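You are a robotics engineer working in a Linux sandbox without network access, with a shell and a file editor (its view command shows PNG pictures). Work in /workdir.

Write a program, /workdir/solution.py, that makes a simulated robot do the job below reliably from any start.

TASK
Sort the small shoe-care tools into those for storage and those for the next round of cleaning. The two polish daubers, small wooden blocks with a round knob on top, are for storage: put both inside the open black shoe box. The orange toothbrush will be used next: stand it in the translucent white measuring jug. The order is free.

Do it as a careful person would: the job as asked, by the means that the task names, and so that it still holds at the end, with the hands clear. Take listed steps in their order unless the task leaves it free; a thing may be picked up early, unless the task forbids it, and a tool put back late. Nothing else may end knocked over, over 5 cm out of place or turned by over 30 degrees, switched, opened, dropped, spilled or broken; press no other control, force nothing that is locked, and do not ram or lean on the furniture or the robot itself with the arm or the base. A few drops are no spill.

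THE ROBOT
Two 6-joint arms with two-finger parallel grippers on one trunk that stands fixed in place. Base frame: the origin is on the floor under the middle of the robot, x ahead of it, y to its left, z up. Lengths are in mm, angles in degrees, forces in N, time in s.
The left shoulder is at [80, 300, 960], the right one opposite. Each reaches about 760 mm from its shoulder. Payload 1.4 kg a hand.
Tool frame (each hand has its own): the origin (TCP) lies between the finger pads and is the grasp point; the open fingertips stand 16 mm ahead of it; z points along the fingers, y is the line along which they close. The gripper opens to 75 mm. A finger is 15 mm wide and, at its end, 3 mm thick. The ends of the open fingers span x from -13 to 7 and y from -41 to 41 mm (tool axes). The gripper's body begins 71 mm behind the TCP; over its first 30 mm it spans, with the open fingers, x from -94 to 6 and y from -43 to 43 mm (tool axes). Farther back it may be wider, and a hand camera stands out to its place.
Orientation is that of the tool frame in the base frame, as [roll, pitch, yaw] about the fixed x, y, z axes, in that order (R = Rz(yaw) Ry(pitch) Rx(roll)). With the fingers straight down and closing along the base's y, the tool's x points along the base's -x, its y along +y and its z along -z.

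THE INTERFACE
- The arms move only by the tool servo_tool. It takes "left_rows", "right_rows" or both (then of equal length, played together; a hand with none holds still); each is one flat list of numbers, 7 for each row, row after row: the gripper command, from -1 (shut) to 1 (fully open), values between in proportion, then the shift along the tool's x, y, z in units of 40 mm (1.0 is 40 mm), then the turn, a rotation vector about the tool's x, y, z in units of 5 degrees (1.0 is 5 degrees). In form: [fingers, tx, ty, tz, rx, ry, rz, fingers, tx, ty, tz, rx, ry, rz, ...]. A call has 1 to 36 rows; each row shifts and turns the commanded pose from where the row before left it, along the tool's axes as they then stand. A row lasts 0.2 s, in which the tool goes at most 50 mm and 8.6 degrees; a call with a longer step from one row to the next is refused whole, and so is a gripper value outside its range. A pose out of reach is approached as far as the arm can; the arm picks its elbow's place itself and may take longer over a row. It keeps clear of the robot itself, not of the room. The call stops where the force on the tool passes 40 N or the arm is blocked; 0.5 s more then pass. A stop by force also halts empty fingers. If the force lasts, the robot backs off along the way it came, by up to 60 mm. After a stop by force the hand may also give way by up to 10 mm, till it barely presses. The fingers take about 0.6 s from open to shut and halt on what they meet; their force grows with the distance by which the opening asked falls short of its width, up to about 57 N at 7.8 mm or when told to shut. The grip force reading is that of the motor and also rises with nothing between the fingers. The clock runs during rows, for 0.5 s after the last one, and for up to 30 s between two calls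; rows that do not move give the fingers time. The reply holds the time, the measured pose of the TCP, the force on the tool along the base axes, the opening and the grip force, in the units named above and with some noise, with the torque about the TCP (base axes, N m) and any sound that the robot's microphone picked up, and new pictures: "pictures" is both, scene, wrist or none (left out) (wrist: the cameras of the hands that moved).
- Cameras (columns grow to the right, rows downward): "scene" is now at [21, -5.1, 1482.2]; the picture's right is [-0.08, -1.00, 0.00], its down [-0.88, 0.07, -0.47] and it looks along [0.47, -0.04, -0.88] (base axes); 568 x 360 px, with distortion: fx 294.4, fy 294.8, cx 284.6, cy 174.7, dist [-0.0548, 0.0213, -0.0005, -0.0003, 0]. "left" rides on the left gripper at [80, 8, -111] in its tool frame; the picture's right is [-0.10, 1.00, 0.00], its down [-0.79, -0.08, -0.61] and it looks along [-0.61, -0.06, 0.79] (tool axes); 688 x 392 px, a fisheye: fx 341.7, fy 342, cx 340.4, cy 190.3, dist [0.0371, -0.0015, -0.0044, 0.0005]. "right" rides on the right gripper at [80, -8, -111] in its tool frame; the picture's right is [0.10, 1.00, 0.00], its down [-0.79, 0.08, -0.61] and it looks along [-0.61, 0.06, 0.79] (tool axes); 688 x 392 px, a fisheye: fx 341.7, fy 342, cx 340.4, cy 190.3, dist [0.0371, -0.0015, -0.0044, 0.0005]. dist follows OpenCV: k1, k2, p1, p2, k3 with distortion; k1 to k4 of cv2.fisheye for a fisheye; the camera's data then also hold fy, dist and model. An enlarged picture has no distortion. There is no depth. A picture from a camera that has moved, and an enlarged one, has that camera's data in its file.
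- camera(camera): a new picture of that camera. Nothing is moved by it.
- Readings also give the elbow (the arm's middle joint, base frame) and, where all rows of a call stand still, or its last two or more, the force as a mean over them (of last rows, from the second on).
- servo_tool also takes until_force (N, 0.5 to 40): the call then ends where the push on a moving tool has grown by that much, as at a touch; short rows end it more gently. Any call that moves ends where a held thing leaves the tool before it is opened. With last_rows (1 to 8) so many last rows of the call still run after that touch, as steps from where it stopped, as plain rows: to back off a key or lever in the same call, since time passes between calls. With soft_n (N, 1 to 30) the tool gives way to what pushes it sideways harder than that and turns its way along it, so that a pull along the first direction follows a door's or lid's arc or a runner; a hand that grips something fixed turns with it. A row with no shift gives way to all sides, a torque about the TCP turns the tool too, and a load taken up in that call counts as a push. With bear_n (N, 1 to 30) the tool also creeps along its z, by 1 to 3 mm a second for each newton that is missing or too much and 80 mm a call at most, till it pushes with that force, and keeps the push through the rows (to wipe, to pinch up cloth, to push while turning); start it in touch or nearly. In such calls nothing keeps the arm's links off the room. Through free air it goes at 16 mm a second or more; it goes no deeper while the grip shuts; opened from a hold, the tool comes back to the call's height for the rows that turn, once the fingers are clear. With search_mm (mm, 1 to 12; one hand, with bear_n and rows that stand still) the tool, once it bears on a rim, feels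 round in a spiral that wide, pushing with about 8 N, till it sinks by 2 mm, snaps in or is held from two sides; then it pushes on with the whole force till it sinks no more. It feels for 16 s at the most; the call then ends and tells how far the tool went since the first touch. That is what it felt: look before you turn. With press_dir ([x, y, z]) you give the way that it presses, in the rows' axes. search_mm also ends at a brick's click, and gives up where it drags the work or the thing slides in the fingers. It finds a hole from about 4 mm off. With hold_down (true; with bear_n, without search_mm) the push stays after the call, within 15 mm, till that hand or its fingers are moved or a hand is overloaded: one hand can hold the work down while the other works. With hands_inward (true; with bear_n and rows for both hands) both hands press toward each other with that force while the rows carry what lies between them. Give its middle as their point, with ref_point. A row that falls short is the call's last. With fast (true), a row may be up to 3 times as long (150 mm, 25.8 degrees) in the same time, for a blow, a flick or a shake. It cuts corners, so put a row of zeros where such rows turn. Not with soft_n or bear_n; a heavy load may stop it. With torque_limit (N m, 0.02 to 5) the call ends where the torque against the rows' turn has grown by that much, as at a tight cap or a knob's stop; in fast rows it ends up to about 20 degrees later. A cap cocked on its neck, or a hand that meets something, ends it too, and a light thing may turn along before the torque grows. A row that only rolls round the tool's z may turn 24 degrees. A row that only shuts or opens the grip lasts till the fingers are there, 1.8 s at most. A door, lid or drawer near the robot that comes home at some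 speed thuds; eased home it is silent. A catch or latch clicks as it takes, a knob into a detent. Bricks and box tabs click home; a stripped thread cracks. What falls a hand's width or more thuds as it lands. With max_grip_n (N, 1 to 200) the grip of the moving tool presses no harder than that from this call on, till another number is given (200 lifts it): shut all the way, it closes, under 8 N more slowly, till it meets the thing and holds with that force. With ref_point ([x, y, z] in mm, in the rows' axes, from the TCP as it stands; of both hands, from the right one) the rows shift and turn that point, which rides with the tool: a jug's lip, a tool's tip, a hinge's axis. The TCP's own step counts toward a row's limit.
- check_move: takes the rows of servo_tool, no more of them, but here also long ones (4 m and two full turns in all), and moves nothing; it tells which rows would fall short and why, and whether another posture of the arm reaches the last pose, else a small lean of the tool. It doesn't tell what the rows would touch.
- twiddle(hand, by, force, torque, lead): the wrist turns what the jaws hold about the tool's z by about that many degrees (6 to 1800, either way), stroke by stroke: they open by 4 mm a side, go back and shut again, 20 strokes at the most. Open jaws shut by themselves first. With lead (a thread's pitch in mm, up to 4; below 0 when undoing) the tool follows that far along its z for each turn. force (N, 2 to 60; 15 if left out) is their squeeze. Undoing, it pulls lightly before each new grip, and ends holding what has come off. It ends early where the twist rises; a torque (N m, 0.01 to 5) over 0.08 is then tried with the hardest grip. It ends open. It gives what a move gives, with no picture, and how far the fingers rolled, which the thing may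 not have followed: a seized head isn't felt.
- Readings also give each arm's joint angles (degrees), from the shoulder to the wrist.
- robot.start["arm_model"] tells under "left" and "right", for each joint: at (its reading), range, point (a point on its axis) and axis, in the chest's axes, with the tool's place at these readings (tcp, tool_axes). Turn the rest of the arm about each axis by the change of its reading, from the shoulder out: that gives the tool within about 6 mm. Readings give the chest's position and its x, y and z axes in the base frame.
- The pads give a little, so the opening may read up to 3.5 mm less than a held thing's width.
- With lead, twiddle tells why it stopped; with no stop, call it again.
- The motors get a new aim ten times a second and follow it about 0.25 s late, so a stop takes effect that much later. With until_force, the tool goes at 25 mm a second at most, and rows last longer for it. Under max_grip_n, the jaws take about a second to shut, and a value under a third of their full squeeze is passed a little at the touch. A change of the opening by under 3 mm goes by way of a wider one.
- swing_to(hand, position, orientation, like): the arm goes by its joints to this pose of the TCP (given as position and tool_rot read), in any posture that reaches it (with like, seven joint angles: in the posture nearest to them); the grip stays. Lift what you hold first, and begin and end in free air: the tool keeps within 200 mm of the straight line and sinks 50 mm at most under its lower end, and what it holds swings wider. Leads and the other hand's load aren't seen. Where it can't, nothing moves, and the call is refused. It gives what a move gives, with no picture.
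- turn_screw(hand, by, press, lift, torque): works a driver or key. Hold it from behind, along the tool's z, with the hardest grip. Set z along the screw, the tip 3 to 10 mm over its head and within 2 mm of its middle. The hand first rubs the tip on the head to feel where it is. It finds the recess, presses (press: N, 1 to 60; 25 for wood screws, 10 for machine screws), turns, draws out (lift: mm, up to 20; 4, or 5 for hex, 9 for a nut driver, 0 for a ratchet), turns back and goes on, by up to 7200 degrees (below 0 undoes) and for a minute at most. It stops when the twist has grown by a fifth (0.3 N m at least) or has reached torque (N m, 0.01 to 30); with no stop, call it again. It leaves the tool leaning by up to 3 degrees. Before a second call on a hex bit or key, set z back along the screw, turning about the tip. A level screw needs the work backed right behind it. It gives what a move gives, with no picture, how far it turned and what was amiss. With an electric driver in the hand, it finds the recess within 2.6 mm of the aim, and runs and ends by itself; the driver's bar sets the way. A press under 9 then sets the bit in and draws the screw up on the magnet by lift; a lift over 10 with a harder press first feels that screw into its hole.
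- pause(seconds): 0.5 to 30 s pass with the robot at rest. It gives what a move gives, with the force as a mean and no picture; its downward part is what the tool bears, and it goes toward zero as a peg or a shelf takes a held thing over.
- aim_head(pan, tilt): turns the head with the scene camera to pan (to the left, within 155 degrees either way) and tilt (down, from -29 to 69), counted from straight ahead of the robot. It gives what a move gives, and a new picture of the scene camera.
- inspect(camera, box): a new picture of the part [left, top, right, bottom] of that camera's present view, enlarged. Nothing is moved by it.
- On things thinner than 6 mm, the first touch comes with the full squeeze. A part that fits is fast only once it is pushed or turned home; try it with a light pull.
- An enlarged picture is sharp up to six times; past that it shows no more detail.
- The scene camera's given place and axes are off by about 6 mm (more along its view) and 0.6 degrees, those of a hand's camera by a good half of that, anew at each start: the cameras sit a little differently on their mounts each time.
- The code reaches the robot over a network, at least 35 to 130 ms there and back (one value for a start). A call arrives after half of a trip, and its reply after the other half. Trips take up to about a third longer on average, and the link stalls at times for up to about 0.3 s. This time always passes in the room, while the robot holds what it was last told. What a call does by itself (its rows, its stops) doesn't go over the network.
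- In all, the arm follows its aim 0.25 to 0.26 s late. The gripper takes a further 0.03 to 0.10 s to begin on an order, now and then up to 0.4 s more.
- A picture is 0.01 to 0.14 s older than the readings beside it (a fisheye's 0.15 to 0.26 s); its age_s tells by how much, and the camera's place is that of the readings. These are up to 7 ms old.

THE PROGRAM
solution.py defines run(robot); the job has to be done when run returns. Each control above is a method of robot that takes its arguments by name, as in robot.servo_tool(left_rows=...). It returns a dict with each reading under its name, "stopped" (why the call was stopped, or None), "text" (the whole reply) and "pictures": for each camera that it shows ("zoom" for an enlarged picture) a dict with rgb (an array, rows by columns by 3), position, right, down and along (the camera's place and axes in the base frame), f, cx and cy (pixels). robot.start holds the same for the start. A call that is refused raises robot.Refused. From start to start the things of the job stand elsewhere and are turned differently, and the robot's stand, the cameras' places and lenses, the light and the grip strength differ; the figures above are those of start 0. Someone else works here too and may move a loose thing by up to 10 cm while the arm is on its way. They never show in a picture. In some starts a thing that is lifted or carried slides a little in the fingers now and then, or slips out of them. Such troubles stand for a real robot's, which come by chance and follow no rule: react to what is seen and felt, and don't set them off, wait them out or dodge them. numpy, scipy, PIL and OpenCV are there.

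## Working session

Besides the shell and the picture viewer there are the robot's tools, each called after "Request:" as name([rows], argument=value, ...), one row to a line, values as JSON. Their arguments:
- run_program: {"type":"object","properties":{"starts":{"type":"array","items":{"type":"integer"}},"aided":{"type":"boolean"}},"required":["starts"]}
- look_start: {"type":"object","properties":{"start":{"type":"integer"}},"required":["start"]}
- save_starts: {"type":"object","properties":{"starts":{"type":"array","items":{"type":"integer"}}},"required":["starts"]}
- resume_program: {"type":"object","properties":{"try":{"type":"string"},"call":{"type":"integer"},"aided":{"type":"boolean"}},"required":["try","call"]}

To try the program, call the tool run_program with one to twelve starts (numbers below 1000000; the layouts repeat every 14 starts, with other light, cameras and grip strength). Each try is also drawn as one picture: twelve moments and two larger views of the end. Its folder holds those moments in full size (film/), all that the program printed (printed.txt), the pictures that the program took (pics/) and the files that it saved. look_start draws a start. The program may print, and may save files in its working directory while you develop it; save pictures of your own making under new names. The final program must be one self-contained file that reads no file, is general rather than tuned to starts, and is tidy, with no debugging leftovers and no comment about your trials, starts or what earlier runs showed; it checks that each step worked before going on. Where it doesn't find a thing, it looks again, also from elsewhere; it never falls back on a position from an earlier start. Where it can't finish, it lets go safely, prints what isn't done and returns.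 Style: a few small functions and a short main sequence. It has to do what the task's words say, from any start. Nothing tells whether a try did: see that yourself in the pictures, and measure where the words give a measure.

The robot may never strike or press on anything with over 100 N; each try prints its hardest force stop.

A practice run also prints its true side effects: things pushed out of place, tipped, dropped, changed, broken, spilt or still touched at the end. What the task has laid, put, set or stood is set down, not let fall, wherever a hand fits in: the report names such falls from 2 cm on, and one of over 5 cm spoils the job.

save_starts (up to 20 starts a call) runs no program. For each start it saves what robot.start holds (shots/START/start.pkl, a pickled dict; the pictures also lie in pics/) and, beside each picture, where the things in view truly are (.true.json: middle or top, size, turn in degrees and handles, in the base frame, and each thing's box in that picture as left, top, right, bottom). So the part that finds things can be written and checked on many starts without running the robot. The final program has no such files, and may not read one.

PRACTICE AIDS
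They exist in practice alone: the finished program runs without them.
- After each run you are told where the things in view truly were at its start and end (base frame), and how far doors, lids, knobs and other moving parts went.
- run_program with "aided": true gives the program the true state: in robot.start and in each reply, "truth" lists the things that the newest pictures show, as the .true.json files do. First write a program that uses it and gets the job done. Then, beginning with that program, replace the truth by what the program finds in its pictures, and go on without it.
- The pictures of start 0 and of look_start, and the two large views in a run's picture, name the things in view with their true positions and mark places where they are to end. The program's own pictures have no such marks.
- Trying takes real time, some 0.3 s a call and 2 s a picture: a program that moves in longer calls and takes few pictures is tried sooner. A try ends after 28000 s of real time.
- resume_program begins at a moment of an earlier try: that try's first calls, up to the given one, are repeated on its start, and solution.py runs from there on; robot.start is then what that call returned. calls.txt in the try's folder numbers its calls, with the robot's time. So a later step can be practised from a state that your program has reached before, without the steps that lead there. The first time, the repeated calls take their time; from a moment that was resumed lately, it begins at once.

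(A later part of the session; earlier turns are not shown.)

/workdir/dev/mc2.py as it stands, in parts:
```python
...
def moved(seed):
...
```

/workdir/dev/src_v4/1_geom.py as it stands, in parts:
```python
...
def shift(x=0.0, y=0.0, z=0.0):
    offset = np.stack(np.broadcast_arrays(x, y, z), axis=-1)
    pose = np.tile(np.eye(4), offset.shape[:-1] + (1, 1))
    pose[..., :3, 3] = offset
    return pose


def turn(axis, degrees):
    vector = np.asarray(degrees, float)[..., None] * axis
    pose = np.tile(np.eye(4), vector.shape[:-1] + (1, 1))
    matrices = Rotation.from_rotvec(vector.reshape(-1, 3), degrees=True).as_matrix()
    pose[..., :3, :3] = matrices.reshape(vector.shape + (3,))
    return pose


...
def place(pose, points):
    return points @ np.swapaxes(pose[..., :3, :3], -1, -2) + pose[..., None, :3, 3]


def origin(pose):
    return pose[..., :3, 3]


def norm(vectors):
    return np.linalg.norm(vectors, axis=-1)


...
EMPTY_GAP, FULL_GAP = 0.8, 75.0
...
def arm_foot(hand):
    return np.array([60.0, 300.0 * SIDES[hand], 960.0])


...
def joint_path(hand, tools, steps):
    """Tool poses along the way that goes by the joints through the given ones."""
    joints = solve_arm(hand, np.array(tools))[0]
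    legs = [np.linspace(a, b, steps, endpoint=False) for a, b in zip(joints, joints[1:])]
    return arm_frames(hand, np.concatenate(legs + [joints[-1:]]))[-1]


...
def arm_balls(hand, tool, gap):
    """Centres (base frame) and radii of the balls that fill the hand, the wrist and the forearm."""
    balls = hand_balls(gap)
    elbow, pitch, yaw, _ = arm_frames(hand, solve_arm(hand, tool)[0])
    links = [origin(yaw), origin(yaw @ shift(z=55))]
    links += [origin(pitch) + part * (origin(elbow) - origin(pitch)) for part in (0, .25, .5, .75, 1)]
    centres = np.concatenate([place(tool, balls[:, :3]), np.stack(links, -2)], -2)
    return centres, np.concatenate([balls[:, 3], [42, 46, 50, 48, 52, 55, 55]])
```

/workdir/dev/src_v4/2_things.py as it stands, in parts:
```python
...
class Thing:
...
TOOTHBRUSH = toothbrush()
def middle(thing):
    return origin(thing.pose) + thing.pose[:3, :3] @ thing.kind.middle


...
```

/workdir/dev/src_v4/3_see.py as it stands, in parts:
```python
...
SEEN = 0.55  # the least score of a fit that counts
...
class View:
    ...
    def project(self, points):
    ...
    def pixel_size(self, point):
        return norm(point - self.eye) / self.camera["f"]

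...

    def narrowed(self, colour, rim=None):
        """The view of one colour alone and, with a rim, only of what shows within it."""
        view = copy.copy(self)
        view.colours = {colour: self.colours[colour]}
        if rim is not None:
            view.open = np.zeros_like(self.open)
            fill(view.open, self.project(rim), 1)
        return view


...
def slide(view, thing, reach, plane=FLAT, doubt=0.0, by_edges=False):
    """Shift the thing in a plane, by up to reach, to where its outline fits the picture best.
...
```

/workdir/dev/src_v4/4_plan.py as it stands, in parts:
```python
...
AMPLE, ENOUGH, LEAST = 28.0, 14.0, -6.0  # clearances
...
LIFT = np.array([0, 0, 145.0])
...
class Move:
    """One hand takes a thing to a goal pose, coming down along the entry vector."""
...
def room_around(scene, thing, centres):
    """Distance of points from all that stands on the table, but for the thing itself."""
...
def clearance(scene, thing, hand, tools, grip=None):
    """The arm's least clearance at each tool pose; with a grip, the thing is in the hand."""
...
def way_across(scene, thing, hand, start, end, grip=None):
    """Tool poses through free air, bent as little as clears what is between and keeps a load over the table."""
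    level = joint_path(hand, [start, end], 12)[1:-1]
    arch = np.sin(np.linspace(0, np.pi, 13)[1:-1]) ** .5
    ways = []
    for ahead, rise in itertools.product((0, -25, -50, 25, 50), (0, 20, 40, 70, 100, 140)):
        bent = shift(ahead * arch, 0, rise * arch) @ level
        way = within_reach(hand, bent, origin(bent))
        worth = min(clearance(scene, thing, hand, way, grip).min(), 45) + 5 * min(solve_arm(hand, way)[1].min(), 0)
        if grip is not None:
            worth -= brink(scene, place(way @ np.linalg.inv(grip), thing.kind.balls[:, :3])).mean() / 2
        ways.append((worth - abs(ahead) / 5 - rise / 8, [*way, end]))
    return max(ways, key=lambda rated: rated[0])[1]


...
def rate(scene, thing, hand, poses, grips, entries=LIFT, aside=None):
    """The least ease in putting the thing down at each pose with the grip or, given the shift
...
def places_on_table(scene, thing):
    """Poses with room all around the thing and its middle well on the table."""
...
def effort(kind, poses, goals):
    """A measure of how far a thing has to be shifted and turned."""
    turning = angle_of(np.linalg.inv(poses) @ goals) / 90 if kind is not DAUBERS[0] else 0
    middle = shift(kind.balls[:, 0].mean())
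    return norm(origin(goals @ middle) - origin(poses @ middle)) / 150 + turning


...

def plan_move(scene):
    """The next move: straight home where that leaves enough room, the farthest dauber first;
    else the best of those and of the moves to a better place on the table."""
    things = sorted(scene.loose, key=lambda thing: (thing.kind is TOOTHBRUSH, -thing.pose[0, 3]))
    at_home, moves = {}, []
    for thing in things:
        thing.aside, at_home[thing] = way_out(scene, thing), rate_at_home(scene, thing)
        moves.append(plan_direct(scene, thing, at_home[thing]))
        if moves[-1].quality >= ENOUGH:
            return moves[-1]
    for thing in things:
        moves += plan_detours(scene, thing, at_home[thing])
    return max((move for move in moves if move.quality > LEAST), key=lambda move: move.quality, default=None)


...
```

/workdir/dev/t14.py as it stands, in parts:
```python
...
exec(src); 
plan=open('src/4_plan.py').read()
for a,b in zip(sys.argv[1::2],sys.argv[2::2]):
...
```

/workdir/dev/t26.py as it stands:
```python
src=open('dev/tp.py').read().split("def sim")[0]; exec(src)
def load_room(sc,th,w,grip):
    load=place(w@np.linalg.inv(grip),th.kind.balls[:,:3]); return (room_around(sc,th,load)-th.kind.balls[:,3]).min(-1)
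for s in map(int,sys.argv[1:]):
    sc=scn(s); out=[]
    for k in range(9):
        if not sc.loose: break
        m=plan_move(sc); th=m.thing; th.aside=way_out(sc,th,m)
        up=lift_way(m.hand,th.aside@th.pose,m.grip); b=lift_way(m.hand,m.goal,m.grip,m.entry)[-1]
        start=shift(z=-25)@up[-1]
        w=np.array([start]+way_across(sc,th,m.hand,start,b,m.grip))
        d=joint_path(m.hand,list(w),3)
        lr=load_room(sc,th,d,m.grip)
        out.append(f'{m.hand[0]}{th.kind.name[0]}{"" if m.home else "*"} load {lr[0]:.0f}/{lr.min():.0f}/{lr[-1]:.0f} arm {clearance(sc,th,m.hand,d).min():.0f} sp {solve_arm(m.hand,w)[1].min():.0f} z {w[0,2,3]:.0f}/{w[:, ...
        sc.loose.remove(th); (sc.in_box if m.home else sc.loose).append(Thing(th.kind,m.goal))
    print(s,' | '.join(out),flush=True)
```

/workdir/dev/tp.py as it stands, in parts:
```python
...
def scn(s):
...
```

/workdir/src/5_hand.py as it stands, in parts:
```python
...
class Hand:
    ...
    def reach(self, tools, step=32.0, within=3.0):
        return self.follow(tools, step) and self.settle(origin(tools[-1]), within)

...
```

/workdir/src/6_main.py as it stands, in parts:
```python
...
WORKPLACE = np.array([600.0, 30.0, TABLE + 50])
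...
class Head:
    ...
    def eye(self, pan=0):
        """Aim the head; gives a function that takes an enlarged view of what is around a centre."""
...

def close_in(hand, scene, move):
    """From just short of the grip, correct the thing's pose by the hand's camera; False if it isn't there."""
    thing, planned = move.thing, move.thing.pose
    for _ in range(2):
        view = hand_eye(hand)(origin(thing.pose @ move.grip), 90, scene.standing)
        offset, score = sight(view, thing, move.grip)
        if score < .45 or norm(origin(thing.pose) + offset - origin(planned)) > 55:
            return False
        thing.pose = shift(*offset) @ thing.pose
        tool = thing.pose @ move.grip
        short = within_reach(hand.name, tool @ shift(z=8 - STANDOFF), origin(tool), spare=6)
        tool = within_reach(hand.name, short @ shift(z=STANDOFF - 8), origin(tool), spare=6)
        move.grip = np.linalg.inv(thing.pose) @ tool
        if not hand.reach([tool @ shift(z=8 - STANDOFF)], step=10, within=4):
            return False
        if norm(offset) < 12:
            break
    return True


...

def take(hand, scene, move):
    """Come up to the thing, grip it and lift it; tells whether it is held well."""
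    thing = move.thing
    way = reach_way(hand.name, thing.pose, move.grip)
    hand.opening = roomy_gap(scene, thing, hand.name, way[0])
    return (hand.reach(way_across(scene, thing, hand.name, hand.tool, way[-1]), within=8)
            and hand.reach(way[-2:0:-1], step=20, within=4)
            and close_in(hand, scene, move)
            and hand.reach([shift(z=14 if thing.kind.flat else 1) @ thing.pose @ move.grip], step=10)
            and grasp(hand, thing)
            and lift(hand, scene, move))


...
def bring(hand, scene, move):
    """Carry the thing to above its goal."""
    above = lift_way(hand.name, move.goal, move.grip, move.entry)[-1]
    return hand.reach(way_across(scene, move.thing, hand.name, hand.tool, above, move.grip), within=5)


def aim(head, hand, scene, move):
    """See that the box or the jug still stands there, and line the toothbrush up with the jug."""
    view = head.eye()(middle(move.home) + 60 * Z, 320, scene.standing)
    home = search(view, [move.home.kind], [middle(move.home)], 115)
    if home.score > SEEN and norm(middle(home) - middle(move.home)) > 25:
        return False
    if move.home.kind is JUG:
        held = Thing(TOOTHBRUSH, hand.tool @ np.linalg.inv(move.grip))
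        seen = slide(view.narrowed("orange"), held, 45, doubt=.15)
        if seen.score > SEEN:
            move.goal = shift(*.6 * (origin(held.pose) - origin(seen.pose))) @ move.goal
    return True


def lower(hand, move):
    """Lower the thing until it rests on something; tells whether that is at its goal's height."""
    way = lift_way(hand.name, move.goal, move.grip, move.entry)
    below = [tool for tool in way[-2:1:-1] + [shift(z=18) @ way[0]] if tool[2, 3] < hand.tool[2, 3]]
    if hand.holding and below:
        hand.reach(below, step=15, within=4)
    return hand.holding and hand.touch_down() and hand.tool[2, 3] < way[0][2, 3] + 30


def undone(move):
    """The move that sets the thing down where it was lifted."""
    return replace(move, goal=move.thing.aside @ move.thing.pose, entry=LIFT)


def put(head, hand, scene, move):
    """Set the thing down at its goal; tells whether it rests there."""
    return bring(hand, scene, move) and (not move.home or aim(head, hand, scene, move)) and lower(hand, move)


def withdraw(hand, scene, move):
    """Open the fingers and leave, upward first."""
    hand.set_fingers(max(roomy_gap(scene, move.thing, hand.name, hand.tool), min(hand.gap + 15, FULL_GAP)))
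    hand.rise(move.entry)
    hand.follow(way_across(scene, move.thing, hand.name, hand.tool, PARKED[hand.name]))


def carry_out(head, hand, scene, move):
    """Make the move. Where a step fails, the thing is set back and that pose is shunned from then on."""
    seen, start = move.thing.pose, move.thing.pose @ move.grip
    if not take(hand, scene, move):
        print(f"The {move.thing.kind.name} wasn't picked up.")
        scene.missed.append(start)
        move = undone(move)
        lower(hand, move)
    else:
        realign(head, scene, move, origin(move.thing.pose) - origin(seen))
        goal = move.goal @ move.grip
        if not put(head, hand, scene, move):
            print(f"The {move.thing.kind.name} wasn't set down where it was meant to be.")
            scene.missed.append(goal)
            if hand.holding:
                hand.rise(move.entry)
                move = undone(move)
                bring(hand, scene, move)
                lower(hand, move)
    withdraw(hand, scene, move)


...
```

```bash
cd /workdir && grep -A45 "M r too -> \[" runs/055_start6/trace.txt | grep -v DROOP | cut -c1-120 | head -44; cat > dev/t27.py <<'E'
src=open('dev/tp.py').read().split("def sim")[0]; exec(src)
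def pose(p,r):
    P=shift(*p); P[:3,:3]=Rotation.from_euler('xyz',r,degrees=True).as_matrix(); return P
sc=scn(10); th=[t for t in sc.loose if t.kind is TOOTHBRUSH][0]
sc.loose=[t for t in sc.loose if t is th or t.pose[0,3]>690]
true=sc.jug.pose.copy()
a=pose([554,62,928],[-179.4,31,179.8]); b=pose([486,-34,912],[175.8,30.2,88.5])
g0=pose([512,20,767],[180,28,180]); thp=shift(462,22,750)
grip=np.linalg.inv(thp)@g0
for off in ((0,0),(-12,4),(-12,-8)):
    sc.jug.pose=shift(*off)@true
    w=np.array([a]+way_across(sc,th,'left',a,b,grip)); sc.jug.pose=true
    d=joint_path('left',list(w),4)
    load=place(d@np.linalg.inv(grip),th.kind.balls[:,:3]); room=(room_around(sc,th,load)-th.kind.balls[:,3]).min(-1)
    print(off,'room',room.min().round(),'z',w[:,2,3].round().astype(int),'\n  head',load[::4,-1].round().astype(int).tolist())
E
python3 dev/t27.py
```

```text
 M r too -> [515, -151] Q16 tilt 25 aslant 0.14
   r 14   t 83.4 at [545, -107, 933] gap 36.0 F [-4, -2, 0] want [547, -105, 926] sp 33 
   r 2   t 84.4 at [545, -106, 926] gap 36.0 F [-7, -3, -2] want [546, -106, 929] sp 37 
   r 7   t 86.4 at [554, -99, 824] gap 36.0 F [5, 3, 2] want [547, -105, 817] sp 67 
   r 2   t 87.4 at [558, -99, 822] gap 35.8 F [6, 4, 4] want [550, -102, 820] sp 69 
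   r 2   t 88.3 at [546, -104, 812] gap 35.8 F [4, 3, 0] want [551, -102, 819] sp 75 
   r 2   t 89.3 at [546, -104, 812] gap 35.8 F [6, 3, -1] want [546, -104, 815] sp 76 
   r 2   t 90.3 at [543, -105, 812] gap 35.8 F [-7, -2, -1] want [546, -104, 815] sp 75 
   r 2   t 91.3 at [543, -107, 816] gap 36.0 F [-7, -2, 0] want [545, -105, 815] sp 73 
  sight [6, 9, -4] 0.96
   r 4   t 96.4 at [558, -98, 814] gap 36.0 F [-8, -4, 2] want [556, -95, 805] sp 58 
   r 2   t 97.3 at [558, -95, 811] gap 36.0 F [-10, -5, 2] want [557, -96, 809] sp 61 
   r 2   t 98.3 at [558, -95, 811] gap 36.0 F [1, 0, 2] want [557, -95, 808] sp 61 
   r 2   t 99.3 at [560, -94, 809] gap 36.0 F [0, 1, 3] want [557, -95, 807] sp 61 
   r 2   t 100.3 at [560, -94, 805] gap 35.8 F [3, 1, 2] want [557, -95, 807] sp 64 
   r 2   t 101.3 at [554, -95, 798] gap 36.0 F [4, 1, 1] want [558, -95, 805] sp 65 
   r 5   t 102.8 at [570, -96, 776] gap 36.0 F [-9, -4, 1] want [576, -96, 777] sp 44 
   r 2   t 103.8 at [574, -96, 777] gap 36.0 F [-12, -5, 2] want [574, -96, 777] sp 44 
   r 20 bear  t 108.4 at [576, -96, 769] gap 36.0 F [0, 1, 6] 
   r 1   t 109.4 at [574, -100, 768] gap 16.2 F [-2, 0, 6] 
   r 2   t 110.3 at [574, -100, 768] gap 16.2 F [-2, 0, 6] 
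   r 20 bear  t 114.9 at [574, -100, 767] gap 16.2 F [-5, -3, 6] 
   r 1   t 115.9 at [575, -99, 767] gap 9.0 F [-6, -3, 5] 
   r 2   t 116.9 at [576, -99, 767] gap 9.0 F [-5, -2, 5] 
   r 10   t 119.5 at [575, -97, 908] gap 9.0 F [-2, -2, -2] want [575, -96, 938] sp 14 
  lift True aside [0, 0, 26]
  take True gap 9.0
   r 25   t 125.4 at [444, -71, 914] gap 9.0 F [9, 4, 1] want [444, -69, 909] sp 18 
   r 2   t 126.4 at [444, -69, 912] gap 9.0 F [7, 3, 1] want [444, -70, 911] sp 20 
  bring True gap 9.0
   r 10   t 129.0 at [449, -63, 793] gap 9.0 F [2, 0, 1] want [446, -67, 785] sp 33 
   r 2   t 130.0 at [447, -65, 785] gap 9.0 F [3, 0, 1] want [447, -66, 788] sp 37 
   r 20 bear  t 134.6 at [448, -64, 769] gap 8.8 F [-2, -1, 6] 
  lower True dz 2 gap 8.8
   r 1   t 135.5 at [440, -70, 771] gap 35.6 F [0, -1, 7] 
   r 2   t 136.5 at [440, -70, 771] gap 35.6 F [0, 0, 6] 
   r 10   t 139.1 at [441, -70, 890] gap 35.8 F [6, 3, 0] want [440, -70, 916] sp 14 
   r 24   t 144.5 at [370, -379, 1123] gap 35.8 F [2, 1, 3] want [370, -380, 1120] sp 80 
survey sho[569, 225]/89:0.89 mea[532, -220]/27:0.91 too[461, -83]/131:0.95 dau[654, 22]/18:0.90 inbox dau[569, 220]/135:
 M r too -> jug Q22 tilt 24 aslant 0.0
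   r 25   t 161.7 at [419, -34, 930] gap 35.8 F [0, -1, 0] want [414, -30, 926] sp 28 
   r 7   t 163.7 at [416, -28, 822] gap 35.8 F [0, 0, 2] want [414, -30, 817] sp 76 
   r 2   t 164.7 at [414, -31, 817] gap 35.8 F [1, 0, 1] want [415, -29, 819] sp 76 
  sight [-2, 6, 0] 0.98
(0, 0) room 36.0 z [928 946 951 955 956 957 956 954 951 947 941 932 912] 
  head [[686, 63, 923], [691, 39, 944], [686, 15, 953], [678, -9, 954], [666, -31, 954], [653, -53, 953], [636, -74, 951], [618, -93, 949], [597, -111, 946], [575, -127, 943], [551, -142, 938], [524, -155, 927], [490, -166, 905]]
(-12, 4) room 36.0 z [928 946 951 955 956 957 956 954 951 947 941 932 912] 
  head [[686, 63, 923], [691, 39, 944], [686, 15, 953], [678, -9, 954], [666, -31, 954], [653, -53, 953], [636, -74, 951], [618, -93, 949], [597, -111, 946], [575, -127, 943], [551, -142, 938], [524, -155, 927], [490, -166, 905]]
(-12, -8) room 36.0 z [928 946 951 955 956 957 956 954 951 947 941 932 912] 
  head [[686, 63, 923], [691, 39, 944], [686, 15, 953], [678, -9, 954], [666, -31, 954], [653, -53, 953], [636, -74, 951], [618, -93, 949], [597, -111, 946], [575, -127, 943], [551, -142, 938], [524, -155, 927], [490, -166, 905]]
```

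View /workdir/runs/055_start6/film.png

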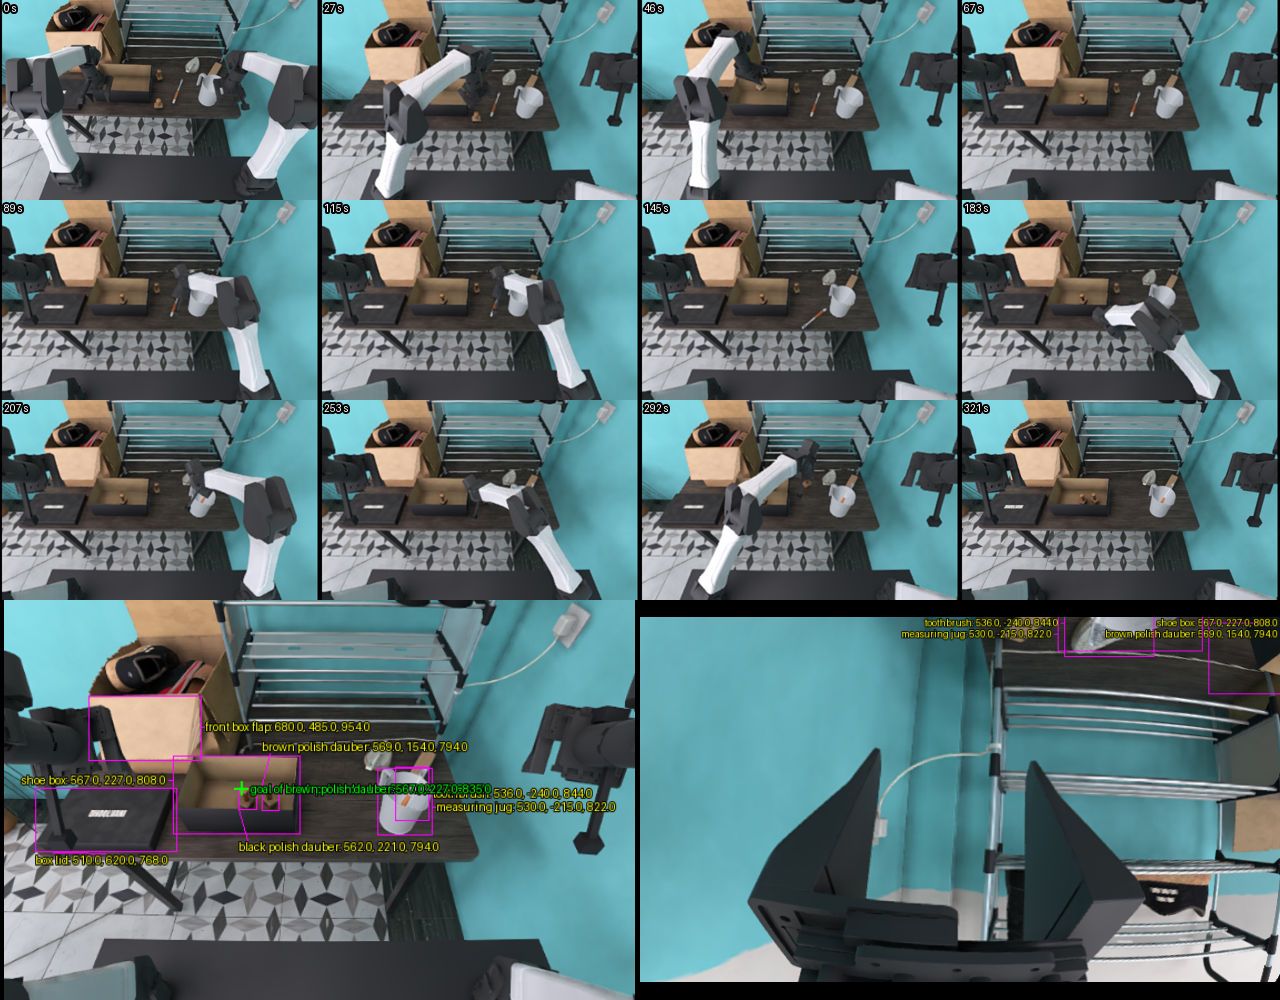

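```bash
cd /workdir && python3 - <<'E'
def sub(p,a,b):
    s=open(p).read(); assert s.count(a)==1,(p,a,s.count(a)); open(p,'w').write(s.replace(a,b))
sub('src/1_geom.py','''    """Centres (base frame) and radii of the balls that fill the hand, the wrist and the forearm."""''',
 '''    """Centres (base frame) and radii of the balls that fill the hand and the arm."""''')
sub('src/1_geom.py','''    centres = np.concatenate([place(tool, balls[:, :3]), np.stack(links, -2)], -2)
    return centres, np.concatenate([balls[:, 3], [42, 46, 50, 48, 52, 55, 55]])''',
'''    links += [origin(elbow) + part * (arm_foot(hand) - origin(elbow)) for part in (.25, .5)]
    centres = np.concatenate([place(tool, balls[:, :3]), np.stack(links, -2)], -2)
    return centres, np.concatenate([balls[:, 3], [42, 46, 50, 48, 52, 55, 55, 55, 55]])''')
sub('src/3_see.py','''    def narrowed(self''','''    def pass_over_arm(self, hand, tool):
        for centre, radius in zip(*arm_balls(hand, tool, FULL_GAP)):
            pixel = self.project(centre).astype(int).tolist()
            cv2.circle(self.open, pixel, int((radius + 10) / self.pixel_size(centre)), 0, cv2.FILLED)

    def narrowed(self''')
sub('src/4_plan.py','''    """Tool poses through free air, bent as little as clears what is between and keeps a load over the table."""
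    level = joint_path(hand, [start, end], 12)[1:-1]
''','''    """Tool poses through free air, bent as little as clears what is between, even with a load
    that has tipped in the fingers, and keeps that over the table."""
    level = joint_path(hand, [start, end], 12)[1:-1]
    tipped = None if grip is None else grip @ turn(Y, [[-22], [0], [22]])
''')
sub('src/4_plan.py','''min(clearance(scene, thing, hand, way, grip).min(), 45) + 5''','''min(clearance(scene, thing, hand, way, tipped).min(), 45) + 5''')
sub('src/4_plan.py','''def plan_move(scene):''','''def plan_retreat(scene, move):
    """The move that sets the held thing down on the table again, as near to where it was as there is room."""
    thing = move.thing
    poses = np.concatenate([[thing.aside @ thing.pose], places_on_table(scene, thing)])
    quality = np.minimum(rate(scene, thing, move.hand, poses, move.grip), ENOUGH)
    best = (quality - 10 * effort(thing.kind, poses[0], poses)).argmax()
    return Move(quality[best], move.hand, thing, move.grip, poses[best], LIFT)


def plan_move(scene):''')
sub('src/6_main.py','''def close_in(hand, scene, move):''','''def undisturbed(head, hand, scene):
    """Whether the box and the jug still stand where they were seen; if not, the scene is put right."""
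    view, still = head.eye()(WORKPLACE, 620, scene.standing), True
    view.pass_over_arm(hand.name, hand.tool)
    for home in (scene.box, scene.jug):
        seen = slide(view, home, 115, doubt=.1)
        if seen.score > SEEN - .1 and norm(middle(seen) - middle(home)) > 20:
            print(f"The {home.kind.name} has been moved.")
            home.pose, still = seen.pose, False
    return still


def close_in(hand, scene, move):''')
sub('src/6_main.py','def take(hand, scene, move):','def take(head, hand, scene, move):')
sub('src/6_main.py','''within=8)
            and hand.reach(way[-2:0:-1]''','''within=8)
            and undisturbed(head, hand, scene)
            and hand.reach(way[-2:0:-1]''')
s=open('src/6_main.py').read()
a=s.index('def aim('); b=s.index('def lower(')
s=s[:a]+'''def line_up(head, hand, scene, move):
    """Shift the goal by what the head sees the toothbrush hang off its place above the jug."""
    view = head.eye()(middle(scene.jug) + 60 * Z, 320, scene.standing)
    held = Thing(TOOTHBRUSH, hand.tool @ np.linalg.inv(move.grip))
    seen = slide(view.narrowed("orange"), held, 45, doubt=.15)
    if seen.score > SEEN:
        move.goal = shift(*.6 * (origin(held.pose) - origin(seen.pose))) @ move.goal


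'''+s[b:]
a=s.index('def undone('); b=s.index('def withdraw(')
s=s[:a]+'''def put(head, hand, scene, move):
    """Set the thing down at its goal; tells whether it rests there."""
    if not (bring(hand, scene, move) and undisturbed(head, hand, scene)):
        return False
    if move.home is scene.jug:
        line_up(head, hand, scene, move)
    return lower(hand, move)


'''+s[b:]
s=s.replace('if not take(hand, scene, move):','if not take(head, hand, scene, move):')
s=s.replace('''        move = undone(move)
        lower(hand, move)
    else:''','''        move = replace(move, goal=move.thing.aside @ move.thing.pose, entry=LIFT)
        lower(hand, move)
    else:''')
s=s.replace('''                move = undone(move)
''','''                move = plan_retreat(scene, move)
''')
open('src/6_main.py','w').write(s)
E
sed -n '/^def put/,/^def report/p' src/6_main.py
(python3 dev/t26.py 0 1 2 3 4 5 6 > /tmp/a.txt &  python3 dev/t26.py 7 8 9 10 11 12 13 > /tmp/b.txt; wait); cat /tmp/a.txt /tmp/b.txt; python3 dev/t27.py | head -2
```

```text
def put(head, hand, scene, move):
    """Set the thing down at its goal; tells whether it rests there."""
    if not (bring(hand, scene, move) and undisturbed(head, hand, scene)):
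        return False
    if move.home is scene.jug:
        line_up(head, hand, scene, move)
    return lower(hand, move)


def withdraw(hand, scene, move):
    """Open the fingers and leave, upward first."""
    hand.set_fingers(max(roomy_gap(scene, move.thing, hand.name, hand.tool), min(hand.gap + 15, FULL_GAP)))
    hand.rise(move.entry)
    hand.follow(way_across(scene, move.thing, hand.name, hand.tool, PARKED[hand.name]))


def carry_out(head, hand, scene, move):
    """Make the move. Where a step fails, the thing is set back and that pose is shunned from then on."""
    seen, start = move.thing.pose, move.thing.pose @ move.grip
    if not take(head, hand, scene, move):
        print(f"The {move.thing.kind.name} wasn't picked up.")
        scene.missed.append(start)
        move = replace(move, goal=move.thing.aside @ move.thing.pose, entry=LIFT)
        lower(hand, move)
    else:
        realign(head, scene, move, origin(move.thing.pose) - origin(seen))
        goal = move.goal @ move.grip
        if not put(head, hand, scene, move):
            print(f"The {move.thing.kind.name} wasn't set down where it was meant to be.")
            scene.missed.append(goal)
            if hand.holding:
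                hand.rise(move.entry)
                move = plan_retreat(scene, move)
                bring(hand, scene, move)
                lower(hand, move)
    withdraw(hand, scene, move)


def report(scene):
0 ld load 37/35/58 arm 29 sp 13 z 956/977/960 | ld load 72/42/44 arm 33 sp 19 z 953/973/956 | rt* load 84/34/68 arm 64 sp 12 z 926/926/911 | rt load 51/48/58 arm 73 sp 12 z 907/1099/1066
1 ld load 73/38/78 arm 35 sp 30 z 954/971/957 | ld load 88/44/76 arm 61 sp 20 z 960/981/963 | rt load 100/37/58 arm 108 sp 16 z 911/1069/1064
2 ld load 58/41/44 arm 35 sp 16 z 960/978/959 | ld load 115/9/9 arm 21 sp 25 z 953/956/956 | rt load 91/58/58 arm 119 sp 14 z 911/1083/1065
3 ld load 54/24/30 arm 35 sp 30 z 954/957/957 | ld load 57/44/68 arm 84 sp 37 z 955/979/959 | lt* load 102/57/57 arm 65 sp 24 z 918/919/910 | rt load 95/52/58 arm 36 sp 13 z 914/1085/1066
4 ld load 70/24/76 arm 40 sp 25 z 955/958/958 | ld load 72/38/76 arm 49 sp 14 z 960/977/963 | rt load 155/38/58 arm 111 sp 14 z 913/1073/1066
5 ld load 105/44/80 arm 51 sp 12 z 956/977/958 | ld load 42/41/45 arm 36 sp 24 z 953/975/956 | rt* load 87/32/59 arm 68 sp 12 z 933/933/912 | lt* load 24/24/39 arm 67 sp 15 z 912/912/911 | rt load 48/47/58 arm 82 sp 14 z 906/1084/1066
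6 ld load 41/38/40 arm 75 sp 16 z 958/978/960 | rd* load 44/44/67 arm 75 sp 22 z 953/968/953 | ld load 60/41/68 arm 47 sp 18 z 959/980/960 | rt* load 90/50/54 arm 87 sp 10 z 926/985/911 | rt load 58/57/58 arm 64 sp 16 z 913/1097/1066
7 ld load 109/27/63 arm 28 sp 17 z 954/961/956 | rt load 86/46/57 arm 64 sp 12 z 912/1075/1061 | rd* load 44/43/71 arm 78 sp 23 z 954/954/953 | ld load 70/43/67 arm 40 sp 20 z 954/976/958
8 ld load 80/32/76 arm 51 sp 22 z 954/966/957 | ld load 128/34/81 arm 69 sp 26 z 954/968/957 | rt* load 72/34/120 arm 94 sp 21 z 935/935/908 | rt load 130/46/57 arm 98 sp 12 z 909/1078/1063
9 ld load 82/41/79 arm 51 sp 18 z 954/972/956 | ld load 138/32/75 arm 41 sp 27 z 955/965/958 | rt load 44/44/58 arm 102 sp 14 z 913/1083/1066
10 ld load 48/39/76 arm 32 sp 36 z 954/975/957 | lt* load 81/59/63 arm 45 sp 12 z 915/1008/912 | rt load 43/43/57 arm 60 sp 12 z 913/1097/1069 | ld load 54/7/39 arm 18 sp 29 z 953/956/956
11 ld load 90/28/59 arm 33 sp 16 z 953/961/957 | ld load 66/41/76 arm 56 sp 37 z 954/974/958 | rt load 108/41/58 arm 111 sp 18 z 911/1068/1062
12 ld load 86/25/42 arm 21 sp 24 z 954/958/958 | ld load 69/15/49 arm 17 sp 18 z 953/957/957 | rt load 90/38/58 arm 101 sp 13 z 897/1063/1059
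13 ld load 103/30/78 arm 51 sp 35 z 954/961/957 | ld load 153/39/60 arm 87 sp 18 z 956/974/960 | rt load 92/55/58 arm 105 sp 19 z 911/1070/1053
(0, 0) room 62.0 z [ 928  976  994 1005 1012 1016 1016 1013 1007  997  983  963  912] 
  head [[686, 63, 923], [691, 39, 981], [686, 15, 1002], [677, -8, 1018], [666, -31, 1023], [652, -53, 1032], [636, -73, 1031], [617, -93, 1027], [597, -111, 1014], [575, -127, 1005], [551, -142, 986], [524, -155, 963], [490, -166, 905]]
```

```bash
cd /workdir; ls; ls dev src; cat dev/mk.sh; cat dev/trace.py; wc -l src/*
```

```text
__pycache__
dev
pics
runs
shots
solution.py
src
start0
dev:
3_see_v1.py
base.py
build.sh
d1.py
decode.py
decode2.py
droop.py
e2.py
e3.py
e4.py
final_v4.py
force.py
force2.py
force3.py
g.py
grid.py
grips.py
j.py
kin.py
m.py
m0.png
m12.png
m6.png
mc.py
mc2.py
mk.sh
models.py
mont.py
o.py
o2.py
opt.py
peek.py
probe.py
r1.py
seen.pkl
show.py
slides.py
src_v2
src_v3
src_v4
stub.py
t1.py
t10.py
t11.py
t12.py
t13.py
t14.py
t15.py
t16.py
t17.py
t18.py
t19.py
t2.py
t20.py
t21.py
t22.py
t23.py
t24.py
t25.py
t26.py
t27.py
t3.py
t4.py
t5.py
t6.py
t7.py
t8.py
t9.py
tl.py
tp.py
tr.py
trace.py
v.png
v1.png
v1.py
vis.py
watch.py
ws.py

src:
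1_geom.py
2_things.py
3_see.py
4_plan.py
5_hand.py
6_main.py
#!/bin/bash
# usage: mk.sh [extra files]
cd /workdir
python3 - "$@" <<'PY'
import sys, glob
parts = [open(f).read().strip("\n") for f in sorted(glob.glob("src/[1-6]_*.py")) + sys.argv[1:]]
open("solution.py", "w").write("\n\n\n".join(parts) + "\n")
PY
python3 -m py_compile solution.py && wc -l solution.py


# ---- dev tracing
import time as _time
_T = open("trace.txt", "w")
def _log(*a):
    print(*a, file=_T, flush=True)
def _say(*a):
    print(*a); _log(*a)
def _r(v): return np.round(np.asarray(v, float)).astype(int).tolist()
def _yaw(p): return int(np.degrees(np.arctan2(p[1, 0], p[0, 0])))
def _name(t): return t.kind.name[:3] + ("L" if t.kind in DAUBERS[1:] else "")
def _th(t): return f"{_name(t)}{_r(middle(t)[:2])}/{_yaw(t.pose)}:{t.score:.2f}"
_play = Hand.play
def _p(self, tools, **o):
    ok = _play(self, tools, **o)
    r = self.reading
    _log("  ", self.name[0], len(tools) - 1, "bear" if "bear_n" in o else "", "" if ok else "STOP " + str(r.get("stopped"))[15:90], "t", r["time_s"], "at", _r(origin(self.tool)), "gap", self.gap, "F", _r(r[self.name + "_ft_force"]),
         *(("want", _r(origin(tools[-1])), "sp", _r(solve_arm(self.name, tools[-1])[1])) if tools[-1][2, 3] else ()), r["text"].split("time_s")[0][:200].replace("\n", " ") if ok else "")
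    if not ok: print("   stop:", self.name[0], "bear" if "bear_n" in o else "", str(r.get("stopped")).split("): ")[-1][:30], _r(origin(self.tool)), "gap", self.gap)
    return ok
Hand.play = _p
def _wrap(name, show):
    f = globals()[name]
    def g(*a, **k):
        out = f(*a, **k)
        show(out, a)
        return out
    globals()[name] = g
def _s(s, a):
    _log("survey", *(_th(t) for t in s.standing), "inbox", *(_th(t) for t in s.in_box), "injug", len(s.in_jug), "edge", s.edge, "offset", _r(a[0].offset))
    if len(s.tools) != 3 or any(t.kind in DAUBERS[1:] for t in s.tools): print("S", *(_th(t) for t in s.loose), "B", *(_th(t) for t in s.in_box), "J", len(s.in_jug))
_wrap("survey", _s)
def _m(m, a):
    if m:
        _log(" M", m.hand[0], _name(m.thing), "->", m.home.kind.name[-3:] if m.home else _r(origin(m.goal)[:2]), f"Q{m.quality:.0f}", "tilt", _r(tilt_of((m.thing.pose @ m.grip)[None]))[0], "aslant", round((m.thing.pose @ m.grip)[2, 1], 2))
        print(f"{m.hand[0]}{_name(m.thing)[0]}{'' if m.home else '*'}{m.quality:.0f}", end=" ")
_wrap("plan_move", _m)
_sight0 = sight
_wrap("sight", lambda o, a: (_log if o[1] > .6 and norm(o[0]) < 35 else _say)("  sight", _r(o[0]), f"{o[1]:.2f}"))
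_wrap("plan_lookout", lambda o, a: _log("  lookout", _r(a[1]), o and (o[0], _r(origin(o[1])))))
def _t(o, a):
    (_log if o else _say)("  take", o, "gap", a[0].gap)
    if o and a[2].thing.kind is not DAUBERS[0]: a[0].robot.camera(camera=a[0].name)
_wrap("take", _t)
_wrap("bring", lambda o, a: (_log if o else _say)("  bring", o, "gap", a[0].gap))
_wrap("aim", lambda o, a: (_log if o else _say)("  aim", o, _r(origin(a[3].goal))))
def _l(o, a):
    dz = _r(a[0].tool[2, 3] - (a[1].goal @ a[1].grip)[2, 3])
    (_log if o and abs(dz) < 20 else _say)("  lower", bool(o), "dz", dz, "gap", a[0].gap)
_wrap("lower", _l)

def _g(o, a):
    hand, thing = a
    if thing.kind is DAUBERS[0]:
        k = origin(hand.tool @ shift(-6, 0, -3)); th = Thing(thing.kind, shift(*(k - origin(thing.pose @ shift(z=69)))) @ thing.pose)
        off, s = _sight0(hand_eye(hand)(k, 90, [th]), th, shift(z=69))
        _log("  knob", _r(inside(Thing(None, hand.tool), k + off)), f"{s:.2f}", "gap", hand.gap, "tilt", _r(tilt_of(hand.tool[None]))[0], hand.name)
_wrap("lift", lambda o, a: _log("  lift", o, "aside", _r(origin(a[2].thing.aside))))
  149 src/1_geom.py
  172 src/2_things.py
  241 src/3_see.py
  294 src/4_plan.py
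   87 src/5_hand.py
  256 src/6_main.py
 1199 total
```

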